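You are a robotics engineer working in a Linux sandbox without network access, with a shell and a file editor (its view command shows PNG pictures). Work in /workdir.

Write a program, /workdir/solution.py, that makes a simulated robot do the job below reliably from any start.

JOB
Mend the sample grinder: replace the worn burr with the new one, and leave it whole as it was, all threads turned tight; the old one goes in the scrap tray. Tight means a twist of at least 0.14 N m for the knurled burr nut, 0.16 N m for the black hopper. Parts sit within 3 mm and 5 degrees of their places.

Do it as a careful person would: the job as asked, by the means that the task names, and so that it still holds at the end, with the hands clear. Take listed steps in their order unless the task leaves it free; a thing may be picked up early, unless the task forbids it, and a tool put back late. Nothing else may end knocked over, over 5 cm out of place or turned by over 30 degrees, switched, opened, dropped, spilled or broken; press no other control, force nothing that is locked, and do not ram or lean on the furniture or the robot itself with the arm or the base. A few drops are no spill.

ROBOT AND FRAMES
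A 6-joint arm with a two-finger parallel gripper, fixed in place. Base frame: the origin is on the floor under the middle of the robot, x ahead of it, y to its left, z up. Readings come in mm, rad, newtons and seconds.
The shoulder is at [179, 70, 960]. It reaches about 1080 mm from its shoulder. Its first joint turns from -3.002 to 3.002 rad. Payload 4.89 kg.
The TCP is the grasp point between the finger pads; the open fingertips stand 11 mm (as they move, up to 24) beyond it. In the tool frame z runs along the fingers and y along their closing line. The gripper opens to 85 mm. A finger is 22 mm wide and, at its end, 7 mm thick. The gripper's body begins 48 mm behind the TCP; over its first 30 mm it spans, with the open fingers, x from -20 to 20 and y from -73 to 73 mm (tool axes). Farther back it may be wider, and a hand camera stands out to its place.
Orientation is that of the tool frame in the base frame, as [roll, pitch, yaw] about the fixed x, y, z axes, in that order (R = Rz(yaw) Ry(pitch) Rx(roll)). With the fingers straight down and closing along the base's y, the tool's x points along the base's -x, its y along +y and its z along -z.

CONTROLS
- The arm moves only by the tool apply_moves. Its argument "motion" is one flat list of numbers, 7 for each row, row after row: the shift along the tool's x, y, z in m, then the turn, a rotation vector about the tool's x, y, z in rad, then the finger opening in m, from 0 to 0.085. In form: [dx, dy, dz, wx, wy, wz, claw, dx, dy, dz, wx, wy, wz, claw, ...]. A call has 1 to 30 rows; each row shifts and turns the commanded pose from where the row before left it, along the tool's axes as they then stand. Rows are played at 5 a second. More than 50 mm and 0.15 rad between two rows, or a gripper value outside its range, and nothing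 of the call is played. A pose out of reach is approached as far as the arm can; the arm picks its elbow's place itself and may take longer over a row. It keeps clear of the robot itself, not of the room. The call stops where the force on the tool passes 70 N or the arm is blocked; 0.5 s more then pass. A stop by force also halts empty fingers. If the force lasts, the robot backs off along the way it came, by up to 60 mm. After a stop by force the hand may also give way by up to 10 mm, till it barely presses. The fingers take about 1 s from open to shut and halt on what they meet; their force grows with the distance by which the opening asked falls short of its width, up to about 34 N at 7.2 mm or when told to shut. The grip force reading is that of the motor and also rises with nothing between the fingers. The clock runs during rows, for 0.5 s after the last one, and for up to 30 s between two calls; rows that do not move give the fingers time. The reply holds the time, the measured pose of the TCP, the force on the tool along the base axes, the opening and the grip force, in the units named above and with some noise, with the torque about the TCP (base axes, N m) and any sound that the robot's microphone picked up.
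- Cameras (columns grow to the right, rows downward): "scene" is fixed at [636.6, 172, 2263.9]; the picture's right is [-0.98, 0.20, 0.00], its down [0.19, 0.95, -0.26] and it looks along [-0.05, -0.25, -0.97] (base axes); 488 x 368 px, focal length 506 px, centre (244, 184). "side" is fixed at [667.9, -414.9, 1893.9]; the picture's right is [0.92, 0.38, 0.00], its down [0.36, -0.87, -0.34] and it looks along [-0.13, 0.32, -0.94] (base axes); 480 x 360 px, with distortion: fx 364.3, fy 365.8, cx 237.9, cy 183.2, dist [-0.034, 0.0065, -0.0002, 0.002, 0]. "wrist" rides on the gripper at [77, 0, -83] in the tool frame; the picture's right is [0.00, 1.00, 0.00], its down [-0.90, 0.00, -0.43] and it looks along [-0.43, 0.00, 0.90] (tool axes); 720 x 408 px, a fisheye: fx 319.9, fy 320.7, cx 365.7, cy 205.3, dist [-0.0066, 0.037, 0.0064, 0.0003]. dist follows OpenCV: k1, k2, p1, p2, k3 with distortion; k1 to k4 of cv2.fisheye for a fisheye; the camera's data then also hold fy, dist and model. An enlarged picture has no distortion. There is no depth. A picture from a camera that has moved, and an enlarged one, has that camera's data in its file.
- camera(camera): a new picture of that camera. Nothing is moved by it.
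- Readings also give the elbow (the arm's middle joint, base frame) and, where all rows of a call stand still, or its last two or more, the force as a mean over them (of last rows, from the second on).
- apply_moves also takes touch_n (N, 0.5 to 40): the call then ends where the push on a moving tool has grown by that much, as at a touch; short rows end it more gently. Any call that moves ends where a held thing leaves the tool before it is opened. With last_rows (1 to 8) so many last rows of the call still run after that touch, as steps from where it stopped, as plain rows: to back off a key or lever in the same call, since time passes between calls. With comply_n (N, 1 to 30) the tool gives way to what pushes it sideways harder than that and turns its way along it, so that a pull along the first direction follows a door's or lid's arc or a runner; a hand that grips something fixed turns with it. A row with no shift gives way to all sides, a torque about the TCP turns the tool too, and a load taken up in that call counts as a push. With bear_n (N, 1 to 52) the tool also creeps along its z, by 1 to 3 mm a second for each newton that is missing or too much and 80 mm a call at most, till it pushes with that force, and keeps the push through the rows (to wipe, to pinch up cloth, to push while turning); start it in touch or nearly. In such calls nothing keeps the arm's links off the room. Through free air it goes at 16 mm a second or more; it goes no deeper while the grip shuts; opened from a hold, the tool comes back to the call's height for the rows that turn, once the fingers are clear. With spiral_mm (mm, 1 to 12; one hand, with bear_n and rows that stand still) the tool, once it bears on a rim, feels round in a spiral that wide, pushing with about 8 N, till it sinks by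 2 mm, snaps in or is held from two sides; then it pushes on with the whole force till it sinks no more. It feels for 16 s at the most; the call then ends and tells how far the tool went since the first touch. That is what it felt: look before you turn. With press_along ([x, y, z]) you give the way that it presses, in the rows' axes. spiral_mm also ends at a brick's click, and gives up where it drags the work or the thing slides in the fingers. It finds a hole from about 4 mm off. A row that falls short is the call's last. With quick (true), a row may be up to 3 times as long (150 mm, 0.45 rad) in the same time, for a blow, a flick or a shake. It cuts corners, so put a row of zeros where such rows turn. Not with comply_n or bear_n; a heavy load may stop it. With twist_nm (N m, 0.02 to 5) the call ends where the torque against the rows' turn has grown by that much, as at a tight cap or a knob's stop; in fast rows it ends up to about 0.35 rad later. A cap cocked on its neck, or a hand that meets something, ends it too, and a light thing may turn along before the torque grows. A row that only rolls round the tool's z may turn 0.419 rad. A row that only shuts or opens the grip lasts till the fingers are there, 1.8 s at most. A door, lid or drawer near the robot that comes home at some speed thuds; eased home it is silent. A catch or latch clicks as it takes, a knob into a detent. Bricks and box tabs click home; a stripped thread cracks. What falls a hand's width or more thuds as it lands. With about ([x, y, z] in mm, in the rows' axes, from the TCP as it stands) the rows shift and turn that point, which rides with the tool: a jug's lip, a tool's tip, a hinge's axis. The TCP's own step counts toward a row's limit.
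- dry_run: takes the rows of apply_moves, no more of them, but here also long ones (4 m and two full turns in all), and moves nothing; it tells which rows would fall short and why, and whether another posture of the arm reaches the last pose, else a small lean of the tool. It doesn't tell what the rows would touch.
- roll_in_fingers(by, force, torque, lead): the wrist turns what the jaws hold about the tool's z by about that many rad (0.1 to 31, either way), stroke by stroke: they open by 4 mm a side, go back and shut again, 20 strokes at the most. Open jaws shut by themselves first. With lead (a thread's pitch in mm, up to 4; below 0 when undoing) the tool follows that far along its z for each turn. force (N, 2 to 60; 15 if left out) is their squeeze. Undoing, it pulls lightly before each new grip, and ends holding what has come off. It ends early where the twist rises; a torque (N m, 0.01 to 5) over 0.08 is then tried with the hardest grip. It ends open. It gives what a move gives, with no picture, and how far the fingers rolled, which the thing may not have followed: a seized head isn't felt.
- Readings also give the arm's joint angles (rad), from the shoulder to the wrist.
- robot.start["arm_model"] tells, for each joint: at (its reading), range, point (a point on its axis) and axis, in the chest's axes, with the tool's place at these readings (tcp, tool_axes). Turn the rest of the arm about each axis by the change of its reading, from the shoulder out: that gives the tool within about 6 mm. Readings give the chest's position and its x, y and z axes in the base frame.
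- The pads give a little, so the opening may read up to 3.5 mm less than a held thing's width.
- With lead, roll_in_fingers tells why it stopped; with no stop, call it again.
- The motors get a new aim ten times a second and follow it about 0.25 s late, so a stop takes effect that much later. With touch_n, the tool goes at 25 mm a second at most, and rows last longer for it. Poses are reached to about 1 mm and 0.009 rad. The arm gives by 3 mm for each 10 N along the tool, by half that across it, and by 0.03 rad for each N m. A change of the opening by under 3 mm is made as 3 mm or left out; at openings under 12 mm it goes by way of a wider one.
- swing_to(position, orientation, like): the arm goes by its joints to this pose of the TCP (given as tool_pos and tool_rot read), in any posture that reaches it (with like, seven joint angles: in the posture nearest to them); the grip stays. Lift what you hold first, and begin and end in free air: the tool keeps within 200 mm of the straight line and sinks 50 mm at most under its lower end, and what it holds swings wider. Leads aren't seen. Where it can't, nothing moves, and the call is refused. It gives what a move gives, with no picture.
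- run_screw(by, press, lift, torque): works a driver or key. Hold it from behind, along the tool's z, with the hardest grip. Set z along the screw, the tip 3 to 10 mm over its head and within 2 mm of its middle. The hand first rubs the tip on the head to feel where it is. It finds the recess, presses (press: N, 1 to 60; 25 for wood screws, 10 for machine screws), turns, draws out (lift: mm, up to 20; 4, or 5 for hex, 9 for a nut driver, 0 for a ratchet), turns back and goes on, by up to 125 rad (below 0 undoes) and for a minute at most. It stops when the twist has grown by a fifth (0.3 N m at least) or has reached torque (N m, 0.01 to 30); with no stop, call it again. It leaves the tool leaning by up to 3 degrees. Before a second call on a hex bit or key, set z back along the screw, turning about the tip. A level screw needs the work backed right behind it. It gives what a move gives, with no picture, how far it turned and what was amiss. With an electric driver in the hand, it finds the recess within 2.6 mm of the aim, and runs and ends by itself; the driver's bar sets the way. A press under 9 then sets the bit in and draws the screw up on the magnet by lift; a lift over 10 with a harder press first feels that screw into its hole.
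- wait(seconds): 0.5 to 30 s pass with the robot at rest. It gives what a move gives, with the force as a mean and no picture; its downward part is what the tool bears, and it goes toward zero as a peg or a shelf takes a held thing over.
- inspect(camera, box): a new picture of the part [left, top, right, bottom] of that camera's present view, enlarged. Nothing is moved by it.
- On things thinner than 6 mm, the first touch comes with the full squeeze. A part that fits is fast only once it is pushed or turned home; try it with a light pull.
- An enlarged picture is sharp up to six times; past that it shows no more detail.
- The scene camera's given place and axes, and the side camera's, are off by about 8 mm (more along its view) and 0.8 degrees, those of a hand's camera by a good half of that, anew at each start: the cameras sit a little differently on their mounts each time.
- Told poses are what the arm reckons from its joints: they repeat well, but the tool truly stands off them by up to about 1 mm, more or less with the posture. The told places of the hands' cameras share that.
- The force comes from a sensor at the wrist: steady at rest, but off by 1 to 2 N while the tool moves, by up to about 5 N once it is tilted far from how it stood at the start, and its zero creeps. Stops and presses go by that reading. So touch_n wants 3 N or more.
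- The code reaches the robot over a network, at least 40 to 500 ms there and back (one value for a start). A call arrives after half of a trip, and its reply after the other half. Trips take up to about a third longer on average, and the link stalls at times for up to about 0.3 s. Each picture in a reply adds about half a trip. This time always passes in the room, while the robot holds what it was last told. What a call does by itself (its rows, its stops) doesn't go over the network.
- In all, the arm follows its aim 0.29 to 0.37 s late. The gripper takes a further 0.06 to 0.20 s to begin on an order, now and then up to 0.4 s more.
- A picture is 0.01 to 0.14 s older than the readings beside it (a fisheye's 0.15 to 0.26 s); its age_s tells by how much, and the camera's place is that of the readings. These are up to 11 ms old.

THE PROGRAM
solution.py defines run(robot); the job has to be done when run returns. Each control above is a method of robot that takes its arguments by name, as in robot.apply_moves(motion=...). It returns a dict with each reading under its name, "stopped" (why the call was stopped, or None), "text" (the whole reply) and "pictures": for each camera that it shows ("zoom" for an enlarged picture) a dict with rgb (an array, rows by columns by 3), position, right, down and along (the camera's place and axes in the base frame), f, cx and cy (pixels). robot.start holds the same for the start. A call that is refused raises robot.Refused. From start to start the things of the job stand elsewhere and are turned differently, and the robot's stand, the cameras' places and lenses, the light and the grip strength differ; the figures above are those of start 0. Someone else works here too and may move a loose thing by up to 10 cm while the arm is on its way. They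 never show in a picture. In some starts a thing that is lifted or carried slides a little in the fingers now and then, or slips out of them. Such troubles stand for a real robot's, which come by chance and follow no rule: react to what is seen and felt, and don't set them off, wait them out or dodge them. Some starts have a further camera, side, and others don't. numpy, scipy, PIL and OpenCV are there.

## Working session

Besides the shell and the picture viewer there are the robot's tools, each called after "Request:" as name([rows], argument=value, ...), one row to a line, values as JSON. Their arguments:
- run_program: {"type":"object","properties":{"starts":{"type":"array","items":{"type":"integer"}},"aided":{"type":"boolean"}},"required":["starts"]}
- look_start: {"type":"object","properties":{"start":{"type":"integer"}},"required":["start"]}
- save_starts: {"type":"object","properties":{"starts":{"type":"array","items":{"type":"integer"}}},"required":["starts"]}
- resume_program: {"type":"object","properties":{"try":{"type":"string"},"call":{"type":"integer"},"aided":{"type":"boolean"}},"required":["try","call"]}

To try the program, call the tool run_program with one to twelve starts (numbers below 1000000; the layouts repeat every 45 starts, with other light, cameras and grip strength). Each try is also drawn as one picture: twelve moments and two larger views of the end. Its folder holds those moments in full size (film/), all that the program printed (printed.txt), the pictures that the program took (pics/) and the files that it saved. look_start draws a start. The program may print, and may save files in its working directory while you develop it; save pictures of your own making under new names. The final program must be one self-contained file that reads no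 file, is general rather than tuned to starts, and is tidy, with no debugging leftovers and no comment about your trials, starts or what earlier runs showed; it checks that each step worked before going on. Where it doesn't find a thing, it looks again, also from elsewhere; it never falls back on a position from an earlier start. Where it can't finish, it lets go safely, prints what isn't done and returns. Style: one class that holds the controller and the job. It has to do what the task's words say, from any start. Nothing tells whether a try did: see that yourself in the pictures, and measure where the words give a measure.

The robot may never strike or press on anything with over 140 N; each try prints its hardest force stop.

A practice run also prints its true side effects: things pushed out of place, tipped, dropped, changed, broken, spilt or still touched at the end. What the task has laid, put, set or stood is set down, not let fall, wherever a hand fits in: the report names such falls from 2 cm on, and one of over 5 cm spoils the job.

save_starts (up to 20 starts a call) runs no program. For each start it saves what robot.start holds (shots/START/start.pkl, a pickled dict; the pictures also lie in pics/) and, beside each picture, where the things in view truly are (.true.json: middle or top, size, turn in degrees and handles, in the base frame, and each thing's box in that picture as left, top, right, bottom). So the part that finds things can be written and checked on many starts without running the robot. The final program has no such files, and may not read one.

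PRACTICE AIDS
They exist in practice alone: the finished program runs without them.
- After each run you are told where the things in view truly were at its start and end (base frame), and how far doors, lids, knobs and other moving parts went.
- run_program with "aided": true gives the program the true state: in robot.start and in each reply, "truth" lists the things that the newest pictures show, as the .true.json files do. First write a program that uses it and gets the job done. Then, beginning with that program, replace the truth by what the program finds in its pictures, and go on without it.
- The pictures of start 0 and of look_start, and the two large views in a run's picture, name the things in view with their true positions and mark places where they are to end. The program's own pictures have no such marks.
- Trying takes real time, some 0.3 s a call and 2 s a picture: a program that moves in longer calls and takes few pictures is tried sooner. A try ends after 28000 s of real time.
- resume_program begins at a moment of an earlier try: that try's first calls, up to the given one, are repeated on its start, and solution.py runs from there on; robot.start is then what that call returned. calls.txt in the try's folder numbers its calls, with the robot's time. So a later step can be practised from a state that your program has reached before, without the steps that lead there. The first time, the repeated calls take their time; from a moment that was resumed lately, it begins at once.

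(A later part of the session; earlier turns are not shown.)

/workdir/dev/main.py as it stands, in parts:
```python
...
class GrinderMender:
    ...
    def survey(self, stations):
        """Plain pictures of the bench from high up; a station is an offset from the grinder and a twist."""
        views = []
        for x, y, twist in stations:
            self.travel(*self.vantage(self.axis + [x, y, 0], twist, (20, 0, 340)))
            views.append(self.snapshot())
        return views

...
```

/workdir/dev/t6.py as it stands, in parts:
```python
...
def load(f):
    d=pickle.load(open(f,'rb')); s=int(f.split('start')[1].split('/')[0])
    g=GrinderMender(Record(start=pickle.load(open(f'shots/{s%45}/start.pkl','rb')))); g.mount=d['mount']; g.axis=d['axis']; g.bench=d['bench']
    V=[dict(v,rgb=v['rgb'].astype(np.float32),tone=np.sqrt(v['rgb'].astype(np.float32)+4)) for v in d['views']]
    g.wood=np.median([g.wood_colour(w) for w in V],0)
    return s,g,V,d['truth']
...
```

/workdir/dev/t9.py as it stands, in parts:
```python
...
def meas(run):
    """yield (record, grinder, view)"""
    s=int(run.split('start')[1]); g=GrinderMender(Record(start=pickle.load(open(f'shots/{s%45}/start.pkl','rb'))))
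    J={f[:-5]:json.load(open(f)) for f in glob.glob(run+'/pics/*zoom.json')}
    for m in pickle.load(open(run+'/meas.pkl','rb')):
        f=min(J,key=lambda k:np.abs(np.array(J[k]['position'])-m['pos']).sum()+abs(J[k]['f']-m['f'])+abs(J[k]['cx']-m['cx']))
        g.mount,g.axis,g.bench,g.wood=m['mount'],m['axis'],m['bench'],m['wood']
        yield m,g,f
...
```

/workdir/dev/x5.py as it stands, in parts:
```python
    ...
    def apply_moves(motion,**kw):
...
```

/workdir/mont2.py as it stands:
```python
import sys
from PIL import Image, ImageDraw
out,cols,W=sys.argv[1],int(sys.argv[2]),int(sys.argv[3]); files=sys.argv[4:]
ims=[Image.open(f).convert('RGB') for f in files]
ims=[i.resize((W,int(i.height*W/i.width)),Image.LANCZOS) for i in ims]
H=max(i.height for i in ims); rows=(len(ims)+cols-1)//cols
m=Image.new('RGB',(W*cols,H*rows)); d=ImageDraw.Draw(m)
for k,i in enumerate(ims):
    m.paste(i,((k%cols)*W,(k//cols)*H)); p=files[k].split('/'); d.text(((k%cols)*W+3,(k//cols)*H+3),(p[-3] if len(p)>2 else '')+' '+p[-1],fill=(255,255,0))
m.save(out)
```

```bash
cd /workdir && cat dev/wrap.py dev/x5.py dev/ed.py
```

```text
# ---------------- dev logging
import time, pickle
NAMES={'hopper':'black hopper','ring':'red cutting ring','nut':'knurled burr nut','worn burr':'worn burr','new burr':'new burr'}
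f1=lambda v,n=1:'('+' '.join(f'{x:.{n}f}' for x in np.ravel(v))+')'
class Spy:
    def __init__(s,r): s.r=r; s.start=r.start; s.Refused=r.Refused; s.truth={}; s.n=0; s.t=0; s.log=open('log.txt','w'); s.keep(r.start)
    def keep(s,rep):
        s.t=rep.get('t',s.t)
        for t in rep.get('truth') or []:
            old=s.truth.get(t['name']); s.truth[t['name']]=t
        return rep
    def say(s,*a): print(f'{s.n:4d} {s.t:6.1f}',*a,file=s.log,flush=True)
    def __getattr__(s,k):
        def call(**kw):
            s.n+=1; rep=s.keep(getattr(s.r,k)(**kw))
            extra=[x for x in rep['text'].split('\n') if x.split(':')[0] not in ('t','tool_pos','tool_rot','contact_force','ft_torque','opening','grip_force','joint angles','elbow','chest position','chest axes','mean force',"joints allow a turn about the tool's z of")] if k=='apply_moves' else []
            extra=[x for x in extra if not x.startswith('stops so far')]
            if extra: s.say('   ~',{a:b for a,b in kw.items() if a!='motion'},' | '.join(extra).split('; the commanded')[0][:200].replace('the force on the tool changed by as much as was asked','touch'),'p',f1(rep['tool_pos']),'F',f1(rep['contact_force']),'op',rep['opening'])
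            return rep
        return call
class Dbg(GrinderMender):
    meas=[]
    def tr(s,name):
        t=s.robot.truth.get(NAMES.get(name,'red cutting ring' if 0 else ''))
        return t
    def note(s,name,*a):
        if len(a)<3: return s.robot.say('   .',name,f1(a,3))
        r,q,view,c,n=a; t=s.tr(name); e=''
        if t: e='err'+f1(c-PARTS[name].height/2*n-t['centre'])+f' truetilt {t["tilt"]}'
        elif s.axis is not None: e='vs axis'+f1(c-s.on_bench(s.axis,PARTS[name].seat+PARTS[name].height))
        col=''
        if s.wood is not None:
            h=s.hue(s.sample(view,c+s.circle(np.mean(PARTS[name].radii),0,24)[None])[0][0])-s.wood; col=f1(np.median(h,0)[:2],2)+str(s.colour_fits(view,name,c,n))
        s.meas.append(dict(n=s.robot.n,name=name,r=r,q=q,c=c,normal=n,pos=view['position'],f=view['f'],cx=view['cx'],truth=t,held=s.held,pose=s.tool_pose(),mount=s.mount,axis=s.axis,bench=s.bench,wood=s.wood)); pickle.dump(s.meas,open('meas.pkl','wb'))
        s.robot.say(f'   m {name} r={r:.2f} q={q:.2f} c={f1(c)} n={f1(np.degrees(n[:2]))}',e,col)
    def note_lie(s,name,near,floors,views,lie):
        t=s.tr(name); c=lie.foot+PARTS[name].height/2*lie.normal
        s.robot.say(f'   lie {name} score {lie.score:.2f} c={f1(c)} n={f1(lie.normal,2)} tilt {np.degrees(np.arccos(lie.normal[2])):.0f}',t and f'err {f1(c-t["centre"])} truetilt {t["tilt"]} yaw {t["yaw"]}')
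        pickle.dump(dict(name=name,near=near,floors=floors,views=slim(views),mount=s.mount,axis=s.axis,bench=s.bench,wood=s.wood,truth=t,lie=vars(lie)),open(f'lie{s.robot.n:04d}.pkl','wb'))
def slim(views): return [{k:(v.astype(np.uint8) if k=='rgb' else v) for k,v in w.items() if k!='tone'} for w in views]
def traced(k,after=None):
    def f(s,*a,**kw):
        s.robot.say('>',k,*[x if isinstance(x,str) else f1(x) for x in a if isinstance(x,(str,float,int,np.ndarray))])
        try: r=getattr(GrinderMender,k)(s,*a,**kw)
        except Exception as e:
            s.robot.say('!',k,repr(e)); raise
        if after: s.robot.say('<',k,after(s,r))
        return r
    setattr(Dbg,k,f)
for k in 'remove discard turn_over lay_down changes find_spot fit pick put_aside put_in_tray set_down unscrew tighten screw_on find_loose wide_survey clear_hand'.split(): traced(k)
traced('study_grinder',lambda s,r:f'mount {f1(s.mount[:3])} {f1(np.degrees(s.mount[3:]),2)} axis {f1(s.axis)}')
traced('prepare',lambda s,r:f'card {s.card and (f1(s.card.centre),f1(s.card.axes[:2,1],2),round(float(s.card.score),2))} true {s.robot.truth.get("grinder leaflet",{}).get("centre")} tray {f1(s.tray.centre)} {s.tray.score:.2f} true {s.robot.truth.get("scrap",{}).get("top")}')
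traced('find_tray',lambda s,r:f'tray {f1(s.tray.centre)} {s.tray.score:.2f} true {s.robot.truth.get("scrap",{}).get("top")}')
traced('look_at_grinder',lambda s,r:f'axis {f1(s.axis)}')
traced('look_in_hand',lambda s,r:f'{r} foot {f1(s.hold.foot)} n {f1(np.degrees(s.hold.normal[:2]))}')
traced('insert',lambda s,r:f'foot-axis {f1(s.held_foot()-s.axis)} F {f1(s.reading["contact_force"])} aimerr {f1(s.tool_pose()[0]-s.aim[0])}')
def _roll(s,a,*b,**kw):
    r=GrinderMender.roll(s,a,*b,**kw)
    if kw: s.robot.say(f'   roll {a:.1f} p-axis {f1(s.tool_pose()[0]-s.axis)} F {f1(s.reading["contact_force"])} Tz {s.reading["ft_torque"][2]} op {s.reading["opening"]} gf {s.reading["grip_force"]}')
    return r
Dbg.roll=_roll
def _card(s,views):
    pickle.dump(dict(views=[{k:(v.astype(np.uint8) if k=='rgb' else v) for k,v in w.items() if k!='tone'} for w in views],mount=s.mount,axis=s.axis,bench=s.bench,truth=s.robot.truth),open('survey.pkl','wb'))
    return GrinderMender.spot_card(s,views)
Dbg.spot_card=_card
def run(robot):
    spy=Spy(robot); d=Dbg(spy); d.run(); print('cpu',round(time.process_time()))

def run(robot):
    spy=Spy(robot); d=Dbg(spy); T=spy.truth
    rng=np.random.default_rng(int(abs(robot.start['pictures']['scene']['position'][0]*1000))+SEED)
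    plain=spy.apply_moves; drops=[]
    def apply_moves(motion,**kw):
        rows=np.array(motion).reshape(-1,7); moving=np.flatnonzero(np.abs(rows[:,:6]).sum(1)>0)
        if d.held and not kw and not d.retries and RATE and not d.held_askew() and rng.random()<1-(1-RATE)**len(moving):
            k=rng.choice(moving); name=d.held; claw=rows[0,6]
            rows=np.vstack([rows,np.zeros((3,7))])[:k+3]; rows[k:,6]=min(PARTS[name].width+18,85)/1000
            plain(motion=[float(x) for x in rows.ravel()]); spy.wait(seconds=.5)
            p=plain(motion=[0.,0,0,0,0,0,rows[-1,6]]*2)
            spy.wait(seconds=2); spy.camera(camera='scene'); spy.camera(camera='wrist'); t=T[NAMES[name]]
            spy.say('DROP',name,'from',f1(np.array(p['tool_pos'])-d.axis,0),'to',f1(np.array(t['centre'])-d.axis,0),'tilt',t['tilt'])
            return dict(p,opening=0.)
        return plain(motion=motion,**kw)
    spy.apply_moves=apply_moves
    out=[]; import builtins; pr=builtins.print
    d.run()
    if 'hopper' in d.stack and 'new burr' in d.stack:
        globals()['RATE']=0; spy.camera(camera='wrist')
        spy.say('END',*[f"{n}:{f1(np.array(T[NAMES[n]]['centre'])-d.axis,0)}t{T[NAMES[n]]['tilt']}" for n in ('new burr','nut','ring','hopper')])
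        for name in ('hopper','ring','nut'):
            if name!='ring':
                d.look_at_grinder(0.); d.reach_for(name,0.); z=np.mean([spy.wait(seconds=.5)['ft_torque'][2] for _ in range(3)]); tq=[]
                for _ in range(14): d.roll(-.035); tq.append(z-d.reading['ft_torque'][2])
                print('break-away',name,round(max(tq),2)); spy.say('break',name,f1(tq,2)); d.release(name); d.clear_hand()
            if name!='nut': d.attempt(d.remove,name)
SEED=0; RATE=1/60
import re
class Ed:
    def __init__(s,f='/workdir/dev/main.py'): s.f=f; s.s=open(f).read()
    def rep(s,a,b,n=1):
        assert s.s.count(a)>=1 and (not n or s.s.count(a)==n),(a,s.s.count(a)); s.s=s.s.replace(a,b)
    def span(s,name):
        m=re.search(r'    def '+name+r'\(.*?(?=\n\n    (def |@|# ----)|\n\n\ndef run)',s.s,re.S); assert m,name; return m
    def method(s,name,body): m=s.span(name); s.s=s.s[:m.start()]+body.strip('\n')+s.s[m.end():]
    def after(s,name,body): m=s.span(name); s.s=s.s[:m.end()]+'\n\n'+body.strip('\n')+s.s[m.end():]
    def drop(s,name): m=s.span(name); s.s=s.s[:m.start()]+s.s[m.end()+2:]
    def save(s): open(s.f,'w').write(s.s)
```

```bash
cd /workdir && ls runs | tail -15; grep -n "DROP" runs/021_start58/log.txt; awk '/DROP new burr/{f=1} f' runs/021_start58/log.txt | cut -c1-210 | head -70
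```

```text
020_start54
020_start55
020_start56
021_start57
021_start58
021_start59
021_start60
021_start61
021_start62
021_start63
021_start64
021_start90
021_start91
021_start92
021_start93
61: 117  264.0 DROP nut from (62 -36 215) to (82 -101 7) tilt 180
87: 156  368.6 DROP worn burr from (154 -39 55) to (-0 -0 155) tilt 0
130: 235  585.6 DROP new burr from (-0 1 219) to (-120 84 12) tilt 0
 235  585.6 DROP new burr from (-0 1 219) to (-120 84 12) tilt 0
 235  585.6 ! fit InterruptedError('the new burr slipped out of the fingers')
 235  585.6 > clear_hand
 237  589.1 > fit new burr
 239  592.0    m new burr r=0.34 q=0.57 c=(647.9 -302.7 1086.6) n=(0.0 0.0) err(116.9 -80.7 152.6) truetilt 0 (-0.16 -0.19)True
 240  592.0    m new burr r=0.55 q=0.81 c=(639.1 -297.0 1097.9) n=(0.0 0.0) err(108.1 -75.0 163.9) truetilt 0 (-0.16 -0.20)True
 242  596.6    m new burr r=0.22 q=0.40 c=(652.6 -308.1 1077.0) n=(0.0 0.0) err(121.6 -86.1 143.0) truetilt 0 (-0.15 -0.18)True
 243  596.6    m new burr r=0.43 q=0.62 c=(644.4 -302.0 1081.1) n=(0.0 0.0) err(113.4 -80.0 147.1) truetilt 0 (-0.15 -0.18)True
 243  596.6 > look_at_grinder (0.0)
 245  601.2    m neck r=0.69 q=0.73 c=(651.2 -305.7 1056.3) n=(0.0 0.0) vs axis(-0.1 0.4 -0.4) (-0.18 -0.27)True
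 245  601.2 < look_at_grinder axis (651.2 -305.7 910.0)
 248  610.5    ~ {} stopped in row 2: the held thing left the tool p (650.8 -306.1 1103.6) F (-0.1 -0.2 -0.2) op 25.2
 248  610.5 ! fit InterruptedError('stopped in row 2: the held thing left the tool; the commanded pose is now the measured one')
 248  610.5 > clear_hand
 250  613.7 > fit new burr
 250  613.7 > look_at_grinder (0.0)
 252  615.8    m neck r=0.67 q=0.90 c=(651.5 -305.9 1055.3) n=(0.0 0.0) vs axis(0.4 -0.2 -1.4) (-0.18 -0.27)True
 252  615.8 < look_at_grinder axis (651.4 -305.9 910.0)
 255  623.7 ! fit InterruptedError('the fingers did not get hold of the new burr')
 255  623.7 > clear_hand
 257  626.9 > fit new burr
 257  626.9 > look_at_grinder (0.0)
 259  629.0    m neck r=0.66 q=0.87 c=(651.3 -305.9 1055.7) n=(0.0 0.0) vs axis(-0.1 -0.1 -1.0) (-0.18 -0.27)True
 259  629.0 < look_at_grinder axis (651.3 -305.9 910.0)
 262  636.8 ! fit InterruptedError('the fingers did not get hold of the new burr')
 262  636.8 > clear_hand
 264  640.0 > fit new burr
 264  640.0 > look_at_grinder (0.0)
 266  642.1    m neck r=0.66 q=0.62 c=(646.8 -304.7 1056.7) n=(0.0 0.0) vs axis(-4.5 1.2 0.1) (-0.15 -0.20)True
 269  644.6    m neck r=0.69 q=0.68 c=(647.0 -306.2 1056.5) n=(0.0 0.0) vs axis(-4.3 -0.3 -0.2) (-0.14 -0.17)True
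 270  644.6    m neck r=0.62 q=0.61 c=(640.7 -304.4 1056.3) n=(0.0 0.0) vs axis(-10.6 1.5 -0.4) (-0.15 -0.19)True
 273  649.6    m neck r=0.69 q=0.85 c=(651.3 -306.6 1052.6) n=(0.0 0.0) vs axis(0.0 -0.6 -4.1) (-0.17 -0.26)True
 273  649.6 < look_at_grinder axis (651.4 -306.4 910.0)
 276  659.8 ! fit InterruptedError('the fingers did not get hold of the new burr')
 276  659.8 > clear_hand
 278  662.9 > fit new burr
 278  662.9 > look_at_grinder (0.0)
 280  665.0    m neck r=0.65 q=0.62 c=(646.3 -305.6 1057.5) n=(0.0 0.0) vs axis(-5.1 0.8 0.8) (-0.15 -0.18)True
 283  667.6    m neck r=0.69 q=0.69 c=(646.9 -306.1 1056.0) n=(0.0 0.0) vs axis(-4.5 0.3 -0.7) (-0.15 -0.17)True
 284  667.6    m neck r=0.62 q=0.58 c=(640.6 -304.1 1056.7) n=(0.0 0.0) vs axis(-10.8 2.3 0.0) (-0.15 -0.20)True
 287  672.6    m neck r=0.69 q=0.84 c=(651.1 -306.2 1052.5) n=(0.0 0.0) vs axis(-0.2 0.1 -4.2) (-0.18 -0.26)True
 287  672.6 < look_at_grinder axis (651.2 -306.0 910.0)
 290  682.9 ! fit InterruptedError('the fingers did not get hold of the new burr')
 290  682.9 > clear_hand
 292  686.0 > clear_hand
```

```bash
cd /workdir && for s in 57 59 60 61 62 90 91 92; do echo "== $s"; grep -E "tighten|torque|break|stop at" runs/021_start$s/log.txt | sed 's/^ *[0-9]* *[0-9.]* *//' | tr '\n' ' ' | sed 's/\. torque//g; s/> tighten/\n T/g; s/break/\n B/g' | cut -c1-420; echo; done
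```

```text
== 57
~ {'twist_nm': 0.08} stopped in row 15: the torque grew by the amount asked p (597.9 -389.2 1103.0) F (0.5 0.6 1.3) op 20.0 . stop at (0.000) 
 T nut  (0.115)  (0.155)  (0.125)  (0.095)  (0.075)  (0.075)  (0.145)  (0.175)  (0.185)  (0.205)  (0.205)  (0.225) ~ {'twist_nm': 0.08} stopped in row 24: the torque grew by the amount asked p (597.6 -389.3 1119.1) F (0.9 0.4 1.3) op 56.8 . stop at (0.080) 
 T hopper  (0.200)  (0.210)  (0.230)  (0.240)  (0.250) 
 B hopper (0.25 0.23 0.20 0.17 0.15 0.12 0.10 0.09 0.07 0.04 0.03 0.05 0.03 0.04) 
 B nut (0.11 0.08 0.06 0.06 0.05 0.00 0.01 -0.01 -0.02 -0.04 -0.05 -0.03 -0.05 -0.02) 

== 59
~ {'twist_nm': 0.08} stopped in row 15: the torque grew by the amount asked p (464.9 -276.2 1102.6) F (-0.1 0.3 -0.1) op 19.9 . stop at (0.000) 
 T nut  (0.135)  (0.145)  (0.115)  (0.065)  (0.055)  (0.165)  (0.175)  (0.185)  (0.215)  (0.175)  (0.175)  (0.305) ~ {'twist_nm': 0.08} stopped in row 21: the torque grew by the amount asked p (464.5 -275.5 1119.5) F (-0.6 0.4 0.4) op 58.1 . stop at (0.337) 
 T hopper  (0.165)  (0.215)  (0.245)  (0.255) 
 B hopper (0.23 0.20 0.18 0.16 0.14 0.11 0.08 0.06 0.04 0.05 0.04 0.04 0.04 0.05) 
 B nut (0.13 0.09 0.09 0.08 0.05 0.06 0.02 0.03 0.01 -0.01 -0.03 -0.03 -0.03 -0.02) 

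== 60
~ {'twist_nm': 0.08} stopped in row 9: the torque grew by the amount asked p (773.9 -320.1 1103.5) F (-0.4 -0.1 -0.1) op 20.7 . stop at (0.000) 
 T nut  (0.110)  (0.110)  (0.150)  (0.140)  (0.050)  (0.060)  (0.050)  (0.020)  (0.140)  (0.200)  (0.190)  (0.210)  (0.280) ~ {'twist_nm': 0.08} stopped in row 22: the torque grew by the amount asked p (773.5 -321.4 1118.8) F (0.5 -0.1 0.0) op 56.3 . stop at (0.067) 
 T hopper  (0.120)  (0.190)  (0.190)  (0.210)  (0.230)  (0.250)  (0.280) 
 B hopper (0.28 0.26 0.24 0.22 0.19 0.18 0.15 0.10 0.10 0.08 0.04 0.03 0.02 0.03) 
 B nut (0.24 0.18 0.17 0.10 0.16 0.11 0.02 0.06 0.03 0.06 0.13 0.18 0.15 0.09) 

== 61
~ {'twist_nm': 0.08} stopped in row 15: the torque grew by the amount asked p (532.2 -321.6 1104.1) F (-0.7 0.2 -0.3) op 20.0 . stop at (0.000) 
 T nut  (0.105)  (0.065)  (0.045)  (0.015)  (0.095)  (0.125)  (0.135)  (0.185)  (0.155)  (0.195)  (0.235) ~ {'twist_nm': 0.08} stopped in row 21: the torque grew by the amount asked p (532.3 -321.9 1118.6) F (0.1 -1.0 0.5) op 56.3 . stop at (0.075) 
 T hopper  (0.140)  (0.170)  (0.230)  (0.240)  (0.250)  (0.240)  (0.250)  (0.250)  (0.250)  (0.730) 
 B hopper (0.25 0.20 0.22 0.13 0.08 0.17 0.29 0.30 0.29 0.28 0.24 0.22 0.19 0.17) 
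 B nut (0.11 0.13 0.08 0.07 0.05 0.04 0.04 0.03 0.01 -0.03 -0.04 0.07 0.09 0.15) 

== 62
~ {'twist_nm': 0.08} stopped in row 5: the torque grew by the amount asked p (628.8 -340.7 1103.1) F (1.4 -1.0 0.9) op 20.0 . stop at (0.019) 
 T nut  (0.180)  (0.210)  (0.200)  (0.180)  (0.170)  (0.170)  (0.150)  (0.160)  (0.150)  (0.130)  (0.150)  (0.110)  (0.120)  (0.110)  (0.100)  (0.080)  (0.080)  (0.060)  (0.050)  (0.040)  (0.030)  (0.020)  (-0.010)  (0.020)  (-0.020)  (0.060)  (0.110)  (0.140)  (0.150)  (0.220) ~ {'twist_nm': 0.45} stopped in row 3: the torque grew by the amount asked p (629.1 -341.2 1122.4) F (0.0 0.6 1.4) op 57.2 ~ {'twist_nm': 0.0
 T hopper  (0.175)  (0.205)  (0.215)  (0.255) 
 B hopper (0.26 0.22 0.17 0.18 0.15 0.13 0.10 0.08 0.06 0.04 0.04 0.02 0.03 0.02) 
 B nut (0.12 0.10 0.09 0.07 0.05 0.04 0.04 0.12 0.17 0.18 0.19 0.21 0.17 0.14) 

== 90
~ {'twist_nm': 0.08} stopped in row 14: the torque grew by the amount asked p (604.3 -263.5 1103.2) F (0.1 1.4 0.1) op 20.7 . stop at (0.000) 
 T nut  (0.090)  (0.100)  (0.120)  (0.230) ~ {'twist_nm': 0.08} stopped in row 19: the torque grew by the amount asked p (604.5 -263.9 1118.5) F (-0.5 0.4 0.0) op 57.0 . stop at (0.134) 
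 T hopper  (0.115)  (0.175)  (0.225)  (0.235)  (0.255) 
 B hopper (0.25 0.23 0.20 0.19 0.16 0.13 0.11 0.09 0.06 0.03 0.03 0.04 0.04 0.03) 
 B nut (0.11 0.09 0.09 0.06 0.00 0.06 0.14 0.15 0.17 0.11 0.10 0.09 0.09 0.07) 

== 91
~ {'twist_nm': 0.08} stopped in row 16: the torque grew by the amount asked p (658.9 -402.2 1104.0) F (0.1 0.3 -0.1) op 20.0 . stop at (0.032) 
 T nut  (0.105)  (0.115)  (0.115)  (0.095)  (0.035)  (0.055)  (0.145)  (0.155)  (0.185)  (0.215)  (0.285) ~ {'twist_nm': 0.08} stopped in row 22: the torque grew by the amount asked p (658.0 -401.7 1118.6) F (-0.3 -0.1 0.0) op 57.5 . stop at (0.133) 
 T hopper  (0.120)  (0.160)  (0.210)  (0.230)  (0.240)  (0.240)  (0.270) 
 B hopper (0.30 0.29 0.24 0.25 0.20 0.17 0.15 0.15 0.12 0.07 0.08 0.06 0.03 0.06) 
 B nut (0.14 0.11 0.13 0.11 0.11 0.09 0.05 0.05 0.04 -0.01 0.09 0.10 0.11 0.14) 

== 92
~ {'twist_nm': 0.08} stopped in row 16: the torque grew by the amount asked p (669.7 -247.7 1103.5) F (-1.3 0.6 -0.1) op 20.0 . stop at (0.567) 
 T nut  (0.120)  (0.150)  (0.200)  (0.160)  (0.240) ~ {'twist_nm': 0.08} stopped in row 29: the torque grew by the amount asked p (669.7 -247.9 1118.3) F (-1.5 0.1 -1.6) op 57.2 . stop at (0.553) 
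 T hopper  (0.165)  (0.205)  (0.215)  (0.235)  (0.275) 
 B hopper (0.23 0.18 0.17 0.17 0.13 0.11 0.08 0.07 0.04 0.03 0.01 0.03 0.03 0.02) 
 B nut (0.18 0.16 0.14 0.13 0.11 0.09 0.06 0.04 0.05 0.02 0.03 0.03 0.02 0.02) 
```

```bash
cd /workdir && ls runs/020_start50 runs/020_start50/pics | head -30; cat runs/020_start50/printed.txt; python3 - <<'E'
import pickle,glob
m=pickle.load(open('runs/020_start50/meas.pkl','rb'))
for x in m:
    if x['name'] in('nut','hopper') and x['truth']: print(x['n'],x['name'],{k:v for k,v in x['truth'].items() if k not in('box','name')})
E
```

```text
runs/020_start50:
calls.txt
film
film.png
log.txt
meas.pkl
pics
printed.txt
solution.py
survey.pkl

runs/020_start50/pics:
000_scene.json
000_scene.png
000_side.json
000_side.png
000_wrist.json
000_wrist.png
002_scene.json
002_scene.png
004_wrist.json
004_wrist.png
005_zoom.json
005_zoom.png
008_wrist.json
008_wrist.png
009_zoom.json
009_zoom.png
012_wrist.json
012_wrist.png
The grinder is mended.
cpu 12
5 nut {'centre': [697.0, -332.0, 1084.0], 'size': [21.0, 20.0, 15.0], 'yaw': 173.0, 'tilt': 0, 'foot_top_z': [1077.0, 1092.0]}
8 nut {'centre': [697.0, -332.0, 1084.0], 'size': [21.0, 20.0, 15.0], 'yaw': 173.0, 'tilt': 0, 'foot_top_z': [1077.0, 1092.0]}
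11 nut {'centre': [697.0, -332.0, 1084.0], 'size': [21.0, 20.0, 15.0], 'yaw': 173.0, 'tilt': 0, 'foot_top_z': [1077.0, 1092.0]}
14 nut {'centre': [697.0, -332.0, 1084.0], 'size': [21.0, 20.0, 15.0], 'yaw': 173.0, 'tilt': 0, 'foot_top_z': [1077.0, 1092.0]}
17 nut {'centre': [697.0, -332.0, 1084.0], 'size': [21.0, 20.0, 15.0], 'yaw': 173.0, 'tilt': 0, 'foot_top_z': [1077.0, 1092.0]}
19 nut {'centre': [697.0, -332.0, 1084.0], 'size': [21.0, 20.0, 15.0], 'yaw': 173.0, 'tilt': 0, 'foot_top_z': [1077.0, 1092.0]}
21 nut {'centre': [697.0, -332.0, 1084.0], 'size': [21.0, 20.0, 15.0], 'yaw': 173.0, 'tilt': 0, 'foot_top_z': [1077.0, 1092.0]}
23 nut {'centre': [697.0, -332.0, 1084.0], 'size': [21.0, 20.0, 15.0], 'yaw': 173.0, 'tilt': 0, 'foot_top_z': [1077.0, 1092.0]}
49 nut {'centre': [697.0, -332.0, 1084.0], 'size': [21.0, 20.0, 15.0], 'yaw': 173.0, 'tilt': 0, 'foot_top_z': [1077.0, 1092.0]}
67 hopper {'centre': [565.0, -188.0, 976.0], 'size': [71.0, 71.0, 85.0], 'yaw': -2.0, 'tilt': 0, 'foot_top_z': [933.0, 1019.0]}
74 nut {'centre': [697.0, -332.0, 1084.0], 'size': [21.0, 20.0, 15.0], 'yaw': 173.0, 'tilt': 0, 'foot_top_z': [1077.0, 1092.0]}
87 nut {'centre': [697.0, -332.0, 1084.0], 'size': [21.0, 20.0, 15.0], 'yaw': 173.0, 'tilt': 0, 'foot_top_z': [1077.0, 1092.0]}
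125 nut {'centre': [517.0, -391.0, 941.0], 'size': [21.0, 20.0, 15.0], 'yaw': 130.0, 'tilt': 0, 'foot_top_z': [933.0, 948.0]}
173 nut {'centre': [518.0, -392.0, 917.0], 'size': [21.0, 20.0, 15.0], 'yaw': 130.0, 'tilt': 0, 'foot_top_z': [910.0, 925.0]}
175 nut {'centre': [518.0, -392.0, 917.0], 'size': [21.0, 20.0, 15.0], 'yaw': 130.0, 'tilt': 0, 'foot_top_z': [910.0, 925.0]}
181 nut {'centre': [697.0, -332.0, 1110.0], 'size': [21.0, 20.0, 15.0], 'yaw': 168.0, 'tilt': 0, 'foot_top_z': [1103.0, 1118.0]}
252 nut {'centre': [697.0, -332.0, 1084.0], 'size': [21.0, 20.0, 15.0], 'yaw': 154.0, 'tilt': 0, 'foot_top_z': [1077.0, 1092.0]}
254 nut {'centre': [697.0, -332.0, 1084.0], 'size': [21.0, 20.0, 15.0], 'yaw': 154.0, 'tilt': 0, 'foot_top_z': [1077.0, 1092.0]}
273 nut {'centre': [697.0, -332.0, 1084.0], 'size': [21.0, 20.0, 15.0], 'yaw': 154.0, 'tilt': 0, 'foot_top_z': [1077.0, 1092.0]}
276 hopper {'centre': [565.0, -187.0, 952.0], 'size': [71.0, 71.0, 85.0], 'yaw': -2.0, 'tilt': 0, 'foot_top_z': [910.0, 995.0]}
278 hopper {'centre': [565.0, -187.0, 952.0], 'size': [71.0, 71.0, 85.0], 'yaw': -2.0, 'tilt': 0, 'foot_top_z': [910.0, 995.0]}
284 hopper {'centre': [698.0, -332.0, 1148.0], 'size': [71.0, 71.0, 85.0], 'yaw': -5.0, 'tilt': 0, 'foot_top_z': [1106.0, 1191.0]}
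312 hopper {'centre': [697.0, -332.0, 1089.0], 'size': [71.0, 71.0, 85.0], 'yaw': 5.0, 'tilt': 0, 'foot_top_z': [1046.0, 1131.0]}
```

```bash
cd /workdir && cat > dev/t20.py <<'E'
import pickle,glob,sys,re
for d in sorted(sum([glob.glob(a) for a in sys.argv[1:]],[])):
    try: m=pickle.load(open(d+'/meas.pkl','rb'))
    except Exception as e: continue
    log=open(d+'/log.txt').read()
    out=[]
    for name in('nut','hopper'):
        ts=[x['truth'] for x in m if x['name']==name and x['truth']]
        s=pickle.load(open(d+'/survey.pkl','rb'))['truth']
        t0=s['knurled burr nut' if name=='nut' else 'black hopper']
        i=log.find('> tighten '+name); seg=log[i:]; seg=seg[:seg.find('\n',seg.find(' m '))] if i>=0 else ''
        tq=[float(x) for x in re.findall(r'torque \(([-0-9.]+)\)',seg)]
        out.append(f"{name} {t0['yaw']:5.0f}->{ts[-1]['yaw']:5.0f} d={(t0['yaw']-ts[-1]['yaw']+180)%360-180:5.0f} z={ts[-1]['centre'][2]:.0f} n={len(tq):2d} max={max(tq or [0]):.2f}")
    gf=re.findall(r'gf ([0-9.]+)',log)
    print(d[5:],' | '.join(out),'gf',gf[-1] if gf else '')
E
python3 dev/t20.py 'runs/019_*' 'runs/020_*'
```

```text
019_start10 nut   177->  133 d=   44 z=1084 n=17 max=0.22 | hopper   177->   52 d=  125 z=1089 n= 5 max=0.25 gf 32.9
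019_start11 nut   162->  101 d=   61 z=1084 n=12 max=0.28 | hopper   162->   39 d=  123 z=1089 n= 4 max=0.28 gf 28.2
019_start14 nut  -178->  113 d=   69 z=1084 n=60 max=0.17 | hopper  -178->   60 d=  122 z=1089 n= 5 max=0.27 gf 16.9
019_start15 nut   179->   42 d=  137 z=1084 n= 6 max=0.24 | hopper   179->   32 d=  147 z=1089 n= 5 max=0.25 gf 23.3
019_start17 nut   158->   26 d=  132 z=1084 n= 9 max=0.23 | hopper   158->  -13 d=  171 z=1089 n= 6 max=0.28 gf 19.8
019_start18 nut  -179->  168 d=   13 z=1084 n=20 max=0.24 | hopper  -179->   10 d=  171 z=1089 n= 4 max=0.25 gf 28.1
019_start19 nut   171->  169 d=    2 z=1084 n=10 max=0.26 | hopper   171->   47 d=  124 z=1089 n= 5 max=0.25 gf 21.3
019_start3 nut  -166->  135 d=   59 z=1084 n=13 max=0.24 | hopper  -166->   75 d=  119 z=1089 n= 5 max=0.28 gf 42.5
019_start6 nut  -136-> -172 d=   36 z=1084 n= 5 max=0.24 | hopper  -136->   96 d=  128 z=1089 n= 6 max=0.27 gf 35.7
019_start7 nut   177->  123 d=   54 z=1084 n=12 max=0.23 | hopper   177->   -5 d= -178 z=1089 n= 6 max=0.28 gf 28.3
019_start8 nut   149-> -178 d=  -33 z=1084 n=30 max=0.20 | hopper   149->   26 d=  123 z=1089 n= 5 max=0.27 gf 18.8
019_start9 nut  -174->  173 d=   13 z=1084 n=21 max=0.26 | hopper  -174->   80 d=  106 z=1089 n= 3 max=0.26 gf 24.8
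020_start45 nut  -179->  150 d=   31 z=1084 n= 5 max=0.24 | hopper  -179->   90 d=   91 z=1089 n= 6 max=0.27 gf 34.8
020_start46 nut  -180->   52 d=  128 z=1084 n= 6 max=0.22 | hopper  -180->   35 d=  145 z=1089 n= 4 max=0.27 gf 32.3
020_start47 nut   177->  134 d=   43 z=1084 n= 4 max=0.22 | hopper   177->  -62 d= -121 z=1089 n= 5 max=0.25 gf 42.9
020_start48 nut  -166->  124 d=   70 z=1084 n=32 max=0.23 | hopper  -166->   69 d=  125 z=1089 n= 5 max=0.26 gf 18.3
020_start49 nut   162-> -121 d=  -77 z=1084 n=11 max=0.25 | hopper   162->   -7 d=  169 z=1089 n= 4 max=0.26 gf 27.9
020_start50 nut   173->  154 d=   19 z=1084 n=21 max=0.22 | hopper   173->    5 d=  168 z=1089 n= 4 max=0.26 gf 28.7
020_start51 nut  -136->  162 d=   62 z=1084 n= 5 max=0.22 | hopper  -136->   98 d=  126 z=1089 n= 6 max=0.26 gf 29.0
020_start52 nut   177->  120 d=   57 z=1084 n=12 max=0.24 | hopper   177->    7 d=  170 z=1089 n= 4 max=0.26 gf 21.8
020_start53 nut   149->  160 d=  -11 z=1084 n= 4 max=0.23 | hopper   149->   27 d=  122 z=1089 n= 5 max=0.25 gf 35.3
020_start54 nut  -174->  151 d=   35 z=1084 n= 8 max=0.24 | hopper  -174->   62 d=  124 z=1089 n= 4 max=0.25 gf 27.8
020_start55 nut   177->  134 d=   43 z=1084 n=13 max=0.23 | hopper   177->   54 d=  123 z=1089 n= 5 max=0.26 gf 30.3
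020_start56 nut   162->  144 d=   18 z=1084 n=10 max=0.23 | hopper   162->   34 d=  128 z=1089 n= 4 max=0.26 gf 26.7
```

```bash
cd /workdir && for s in 14 8 10 3; do grep -n "> tighten nut" runs/019_start$s/log.txt | head -1; done; cat > solution.py <<'E'
import numpy as np
def run(robot):
    log=open('log.txt','w')
    def yaw():
        r=robot.camera(camera='wrist')
        return [t['yaw'] for t in r['truth'] if t['name']=='knurled burr nut']
    def mv(a,claw,n=1): return robot.apply_moves(motion=[0,0,0,0,0,a,claw/1000]*n)
    def w(): return robot.wait(seconds=.5)['ft_torque'][2]
    def say(*a): print(*a,file=log,flush=True)
    say('yaw',yaw(),w())
    mv(0,36,2); say('open',[w() for _ in range(5)],yaw())
    mv(-.4,36,5)
    say('open',[w() for _ in range(5)],yaw())
    r=mv(0,11.4,2); say('grip',r['ft_torque'][2],w(),w(),yaw(),r['opening'],r['grip_force'])
    for i in range(34):
        r=mv(.04,11.4); say(i,r['ft_torque'][2],w(),w(),yaw(),r['opening'])
    mv(0,36,2); say('open',[w() for _ in range(3)],yaw())
    for k in range(3):
        mv(-.17,36); r=mv(0,11.4,2); say('grip',r['ft_torque'][2],w(),w(),yaw(),r['opening']); mv(0,36,2); say('open',w(),yaw())
    r=mv(0,11.4,2); say('grip',r['ft_torque'][2],w(),w(),yaw(),r['opening'])
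    for i in range(22):
        r=mv(-.03,11.4); say(-i,r['ft_torque'][2],w(),yaw(),r['opening'])
E
grep -n "" runs/019_start14/calls.txt | sed -n 215,220p | cut -c1-150
```

```text
122: 208  458.4 > tighten nut
118: 206  464.1 > tighten nut
118: 204  525.5 > tighten nut
169: 334  796.3 > tighten nut
215:215 466.7 s apply_moves
216:216 467.6 s apply_moves
217:217 468.6 s apply_moves
218:218 469.5 s apply_moves
219:219 470.5 s apply_moves
220:220 471.4 s apply_moves
```

Request:
resume_program(try="019_start14", call=208, aided=true)

```text
start 14: the program ran to its end; ended at 674 s after 255 calls; force stops 0; side effects: sg nut is still touched; picture: runs/022_start14/film.png
truly, at the start (base frame, mm): sample grinder middle [464.0, -253.0, 999.0], turned -178.0 degrees; new burr middle [679.0, -103.0, 922.0], turned 166.0 degrees; red cutting ring middle [465.0, -276.0, 1061.0], turned -178.0 degrees; knurled burr nut middle [465.0, -275.0, 1084.0], turned -178.0 degrees; black hopper middle [465.0, -275.0, 1088.0], turned -178.0 degrees; worn burr middle [465.0, -276.0, 1065.0], turned -178.0 degrees; scrap top [592.0, -152.0, 914.0], turned 93.0 degrees; grinder leaflet middle [604.0, -500.0, 1043.0], turned -174.0 degrees
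truly, at the end (base frame, mm): sample grinder middle [464.0, -253.0, 999.0], turned -178.0 degrees; new burr middle [465.0, -276.0, 1065.0], turned 139.0 degrees; red cutting ring middle [718.0, -228.0, 926.0], turned 156.0 degrees; knurled burr nut middle [465.0, -275.0, 1084.0], turned 126.0 degrees; black hopper middle [657.0, -323.0, 952.0], turned 61.0 degrees; worn burr middle [598.0, -160.0, 926.0], turned -141.0 degrees; scrap top [592.0, -152.0, 914.0], turned 93.0 degrees; scrap tray middle [592.0, -152.0, 921.0], turned 93.0 degrees; grinder leaflet middle [604.0, -500.0, 1043.0], turned -174.0 degrees
truly, parts that move: top sink unit drawer slides from 0 (shut) to 475 (open) mm: 0 at the start, 0 to 0 on the way, 0 at the end; second sink unit drawer slides from 0 (shut) to 475 (open) mm: 0 at the start, 0 to 0 on the way, 0 at the end
```

```bash
cd /workdir && cat runs/022_start14/log.txt
```

```text
yaw [131.0] -0.09
open [-0.06, -0.06, -0.06, -0.05, -0.06] [131.0]
open [-0.03, -0.03, -0.03, -0.03, -0.03] [131.0]
grip -0.06 -0.07 -0.07 [131.0] 20.8 16.9
0 -0.03 -0.05 -0.05 [131.0] 20.4
1 -0.04 -0.06 -0.06 [131.0] 20.4
2 0.03 0.01 -0.03 [131.0] 20.0
3 0.06 -0.01 -0.02 [129.0] 20.0
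4 0.03 0.0 -0.01 [127.0] 20.0
5 0.07 0.0 -0.01 [125.0] 20.0
6 0.05 -0.01 -0.02 [124.0] 20.0
7 0.09 0.02 0.0 [122.0] 20.0
8 0.15 0.04 0.03 [120.0] 20.0
9 0.13 0.05 0.02 [119.0] 20.0
10 0.17 0.06 0.04 [117.0] 20.4
11 0.13 0.06 0.04 [117.0] 20.4
12 0.1 0.04 0.04 [117.0] 20.4
13 0.08 0.03 0.02 [116.0] 20.8
14 0.1 0.04 0.01 [116.0] 20.8
15 0.08 0.04 0.02 [116.0] 20.8
16 0.08 0.02 0.0 [116.0] 20.8
17 0.06 0.03 0.0 [116.0] 20.8
18 0.04 0.01 0.0 [116.0] 20.8
19 0.01 0.01 -0.03 [116.0] 20.8
20 0.02 -0.03 -0.01 [116.0] 20.8
21 0.0 -0.05 -0.05 [116.0] 20.8
22 -0.03 -0.04 -0.06 [116.0] 20.4
23 -0.03 -0.08 -0.07 [116.0] 20.4
24 0.0 -0.03 -0.05 [116.0] 20.0
25 0.1 0.03 0.02 [116.0] 20.0
26 0.14 0.06 0.05 [116.0] 20.0
27 0.11 0.04 0.04 [115.0] 20.4
28 0.12 0.07 0.06 [115.0] 20.4
29 0.1 0.04 0.03 [115.0] 20.8
30 0.11 0.03 0.04 [115.0] 20.8
31 0.08 0.03 0.0 [115.0] 20.8
32 0.1 0.05 0.03 [115.0] 20.8
33 0.07 0.02 0.01 [115.0] 20.8
open [-0.03, -0.04, -0.03] [115.0]
grip -0.02 0.0 0.01 [115.0] 20.4
open -0.04 [115.0]
grip -0.09 -0.06 -0.07 [115.0] 20.0
open -0.02 [115.0]
grip -0.05 -0.05 -0.07 [115.0] 20.8
open -0.06 [115.0]
grip -0.06 -0.07 -0.05 [115.0] 20.8
0 -0.16 -0.08 [115.0] 20.8
-1 -0.16 -0.09 [115.0] 20.8
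-2 -0.13 -0.08 [116.0] 20.8
-3 -0.13 -0.1 [116.0] 20.8
-4 -0.12 -0.07 [116.0] 20.8
-5 -0.12 -0.08 [116.0] 20.8
-6 -0.1 -0.06 [116.0] 20.8
-7 -0.07 -0.05 [116.0] 20.8
-8 -0.05 -0.02 [116.0] 20.8
-9 -0.06 -0.03 [116.0] 20.8
-10 -0.06 -0.03 [116.0] 20.4
-11 -0.04 -0.01 [116.0] 20.4
-12 -0.01 0.01 [116.0] 20.4
-13 -0.12 -0.1 [116.0] 20.0
-14 -0.17 -0.08 [117.0] 20.0
-15 -0.18 -0.1 [117.0] 20.0
-16 -0.22 -0.1 [118.0] 20.0
-17 -0.18 -0.1 [119.0] 20.0
-18 -0.12 -0.05 [121.0] 20.0
-19 -0.15 -0.1 [123.0] 20.0
-20 -0.15 -0.07 [125.0] 20.0
-21 -0.06 -0.06 [126.0] 20.0
```

```bash
cd /workdir && cat > solution.py <<'E'
import numpy as np
def run(robot):
    log=open('log.txt','w')
    def yaw():
        r=robot.camera(camera='wrist')
        return [t['yaw'] for t in r['truth'] if t['name']=='knurled burr nut']
    def mv(a,claw,n=1,**k): return robot.apply_moves(motion=[0,0,0,0,0,a,claw/1000]*n,**k)
    def w(): return robot.wait(seconds=.5)['ft_torque'][2]
    def say(*a): print(*a,file=log,flush=True)
    say('yaw',yaw(),w())
    mv(0,36,2); mv(-.4,36,5)
    for pace,claw in ((.02,11.4),(.04,11.4),(.04,11.4),(.08,11.4),(.08,11.4),(.16,11.4),(.16,11.4),(.4,11.4),(.4,11.4),(.08,0),(.08,0),(.4,0)):
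        z=w(); mv(0,claw,2); n=min(30,int(1.21/pace)); r=mv(pace,claw,n); say(pace,claw,z,r['ft_torque'][2],yaw(),r['opening'],r['grip_force'])
        mv(0,36,2); mv(-n*pace/3,36,3)
    for k in range(2):
        r=robot.roll_in_fingers(by=1.,force=60,torque=.25,lead=1.25); say(yaw(),r['text'][:400].replace('\n',' | '))
E
```

```text
(no output)
```

Request:
resume_program(try="019_start14", call=208, aided=true)

```text
start 14: the program ran to its end; ended at 600 s after 80 calls; force stops 0; side effects: none; picture: runs/023_start14/film.png
truly, at the start (base frame, mm): sample grinder middle [464.0, -253.0, 999.0], turned -178.0 degrees; new burr middle [679.0, -103.0, 922.0], turned 166.0 degrees; red cutting ring middle [465.0, -276.0, 1061.0], turned -178.0 degrees; knurled burr nut middle [465.0, -275.0, 1084.0], turned -178.0 degrees; black hopper middle [465.0, -275.0, 1088.0], turned -178.0 degrees; worn burr middle [465.0, -276.0, 1065.0], turned -178.0 degrees; scrap top [592.0, -152.0, 914.0], turned 93.0 degrees; grinder leaflet middle [604.0, -500.0, 1043.0], turned -174.0 degrees
truly, at the end (base frame, mm): sample grinder middle [464.0, -253.0, 999.0], turned -178.0 degrees; new burr middle [465.0, -276.0, 1065.0], turned 138.0 degrees; red cutting ring middle [718.0, -228.0, 926.0], turned 156.0 degrees; knurled burr nut middle [465.0, -275.0, 1084.0], turned 112.0 degrees; black hopper middle [657.0, -323.0, 952.0], turned 61.0 degrees; worn burr middle [598.0, -160.0, 926.0], turned -141.0 degrees; scrap top [592.0, -152.0, 914.0], turned 93.0 degrees; scrap tray middle [592.0, -152.0, 921.0], turned 93.0 degrees; grinder leaflet middle [604.0, -500.0, 1043.0], turned -174.0 degrees
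```

```bash
cd /workdir && cat runs/023_start14/log.txt
```

```text
yaw [131.0] -0.09
0.02 11.4 -0.02 0.07 [117.0] 20.8 16.8
0.04 11.4 -0.04 0.11 [116.0] 20.8 17.7
0.04 11.4 -0.03 0.08 [116.0] 20.8 18.2
0.08 11.4 -0.04 0.12 [115.0] 20.8 18.0
0.08 11.4 -0.04 0.11 [115.0] 20.4 19.7
0.16 11.4 -0.05 0.09 [114.0] 20.4 14.8
0.16 11.4 -0.04 0.15 [114.0] 20.0 15.2
0.4 11.4 -0.02 0.12 [114.0] 20.4 16.1
0.4 11.4 -0.05 0.1 [114.0] 20.4 16.0
0.08 0 -0.04 0.13 [114.0] 20.4 19.5
0.08 0 -0.05 0.13 [113.0] 20.4 19.4
0.4 0 -0.04 0.16 [113.0] 20.4 19.6
[113.0] t: 583.1 | tool_pos: [465.5, -275.1, 1102.7] | tool_rot: [3.14, -0.005, -2.334] | contact_force: [0.5, 0.5, -0.1] | mean force: [0.59, 0.46, -0.07] | ft_torque: [-0.09, 0.07, -0.05] | opening: 31.6 | grip_force: 0.2 | joint angles: [-0.871, -0.042, 0.0, 1.714, 1.67, 1.576, -1.679] | elbow: [53.9, 18.0, 1385.0] | chest position: [-0.1, -0.1, 960.1] | chest axes: [[1.0, 0.0, 0.0], [0.0, 1.0, 0.0], [0.0, 0.0, 1.0]] | finger
[112.0] t: 600.0 | tool_pos: [465.9, -275.7, 1102.4] | tool_rot: [-3.14, -0.004, 2.962] | contact_force: [0.5, 0.5, -0.3] | mean force: [0.56, 0.48, -0.22] | ft_torque: [-0.1, 0.06, -0.03] | opening: 30.8 | grip_force: 0.1 | joint angles: [-0.871, -0.04, 0.0, 1.714, 1.67, 1.574, -0.691] | elbow: [53.9, 18.0, 1385.0] | chest position: [-0.1, -0.1, 960.1] | chest axes: [[1.0, 0.0, 0.0], [0.0, 1.0, 0.0], [0.0, 0.0, 1.0]] | fingers 
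```

```bash
cd /workdir && ls runs/021_start58/pics | grep png | awk -F_ '$1>=228 && $1<=275' | tr '\n' ' '; python3 mont2.py m.png 4 330 $(ls runs/021_start58/pics/*.png | awk -F/ '{split($4,a,"_"); if (a[1]>=228 && a[1]<=270) print}' | head -16)
```

```text
230_wrist.png 231_zoom.png 233_zoom.png 235_zoom.png 237_zoom.png 240_zoom.png 242_zoom.png 249_zoom.png 254_wrist.png 255_zoom.png 257_zoom.png 259_wrist.png 260_zoom.png 263_zoom.png 272_scene.png 273_wrist.png 
```

View /workdir/m.png

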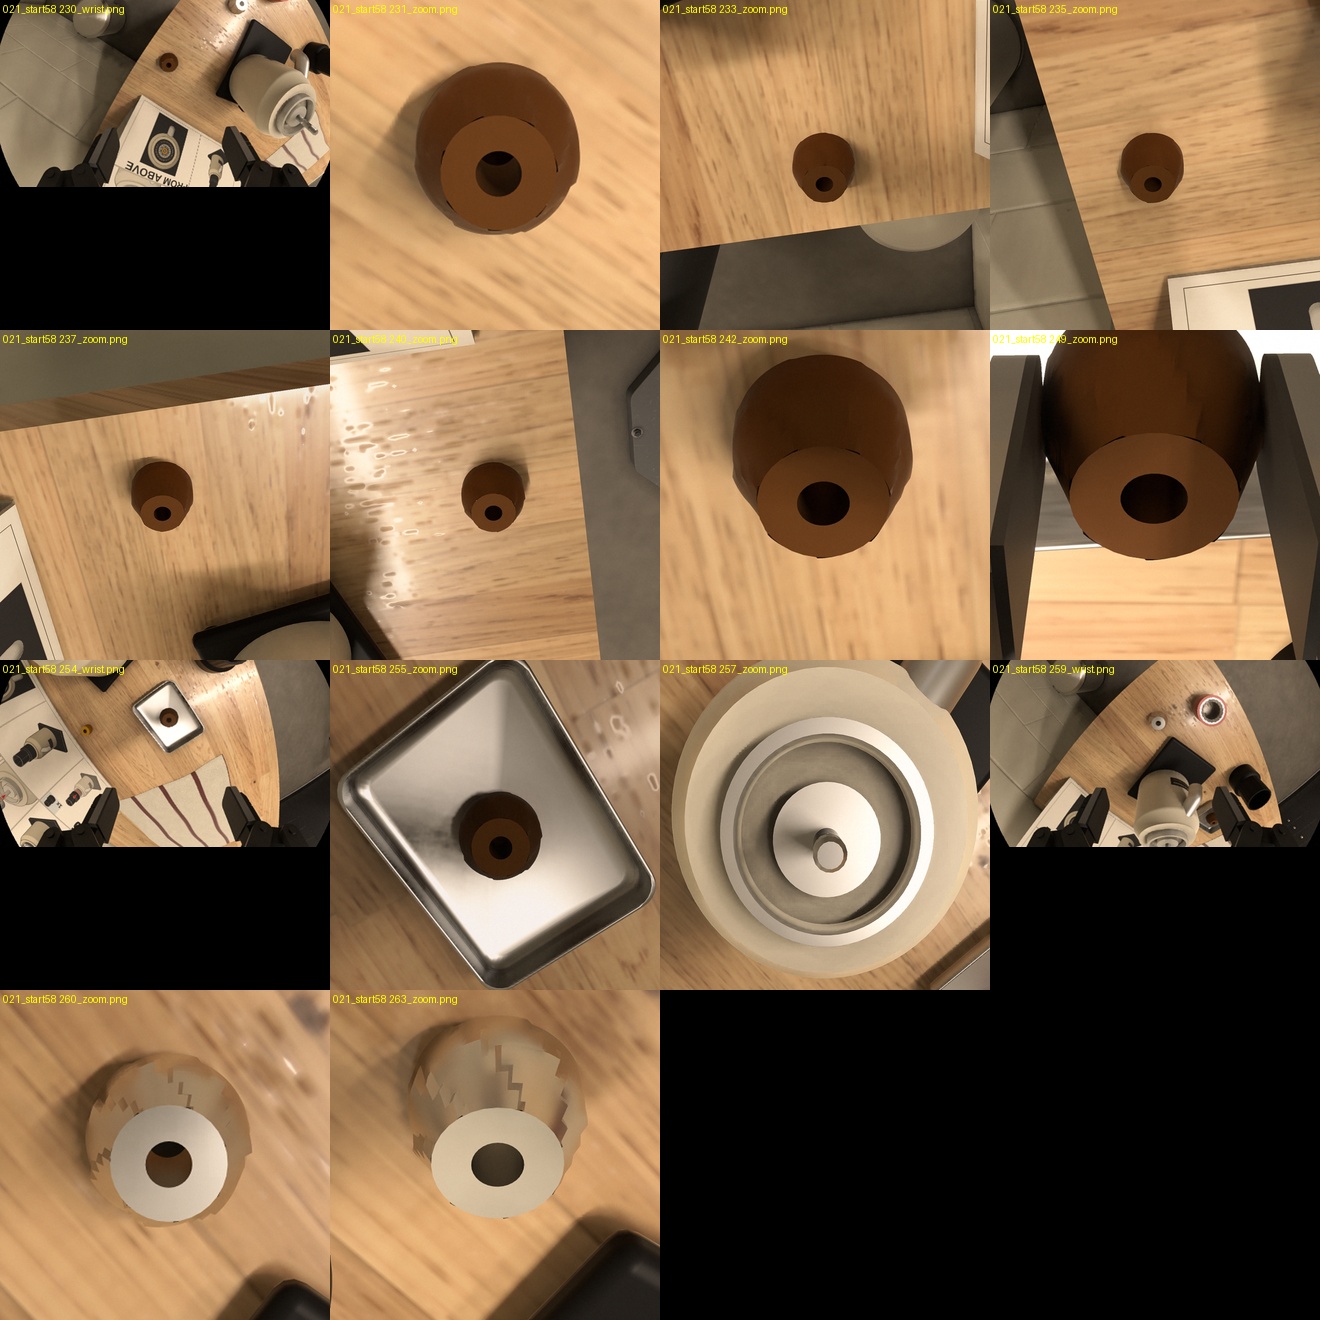

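```bash
cd /workdir && python3 mont2.py m.png 4 300 $(ls runs/021_start58/pics/*.png | awk -F/ '{split($4,a,"_"); if (a[1]>=273) print}' | head -8)
```

```text
(no output)
```

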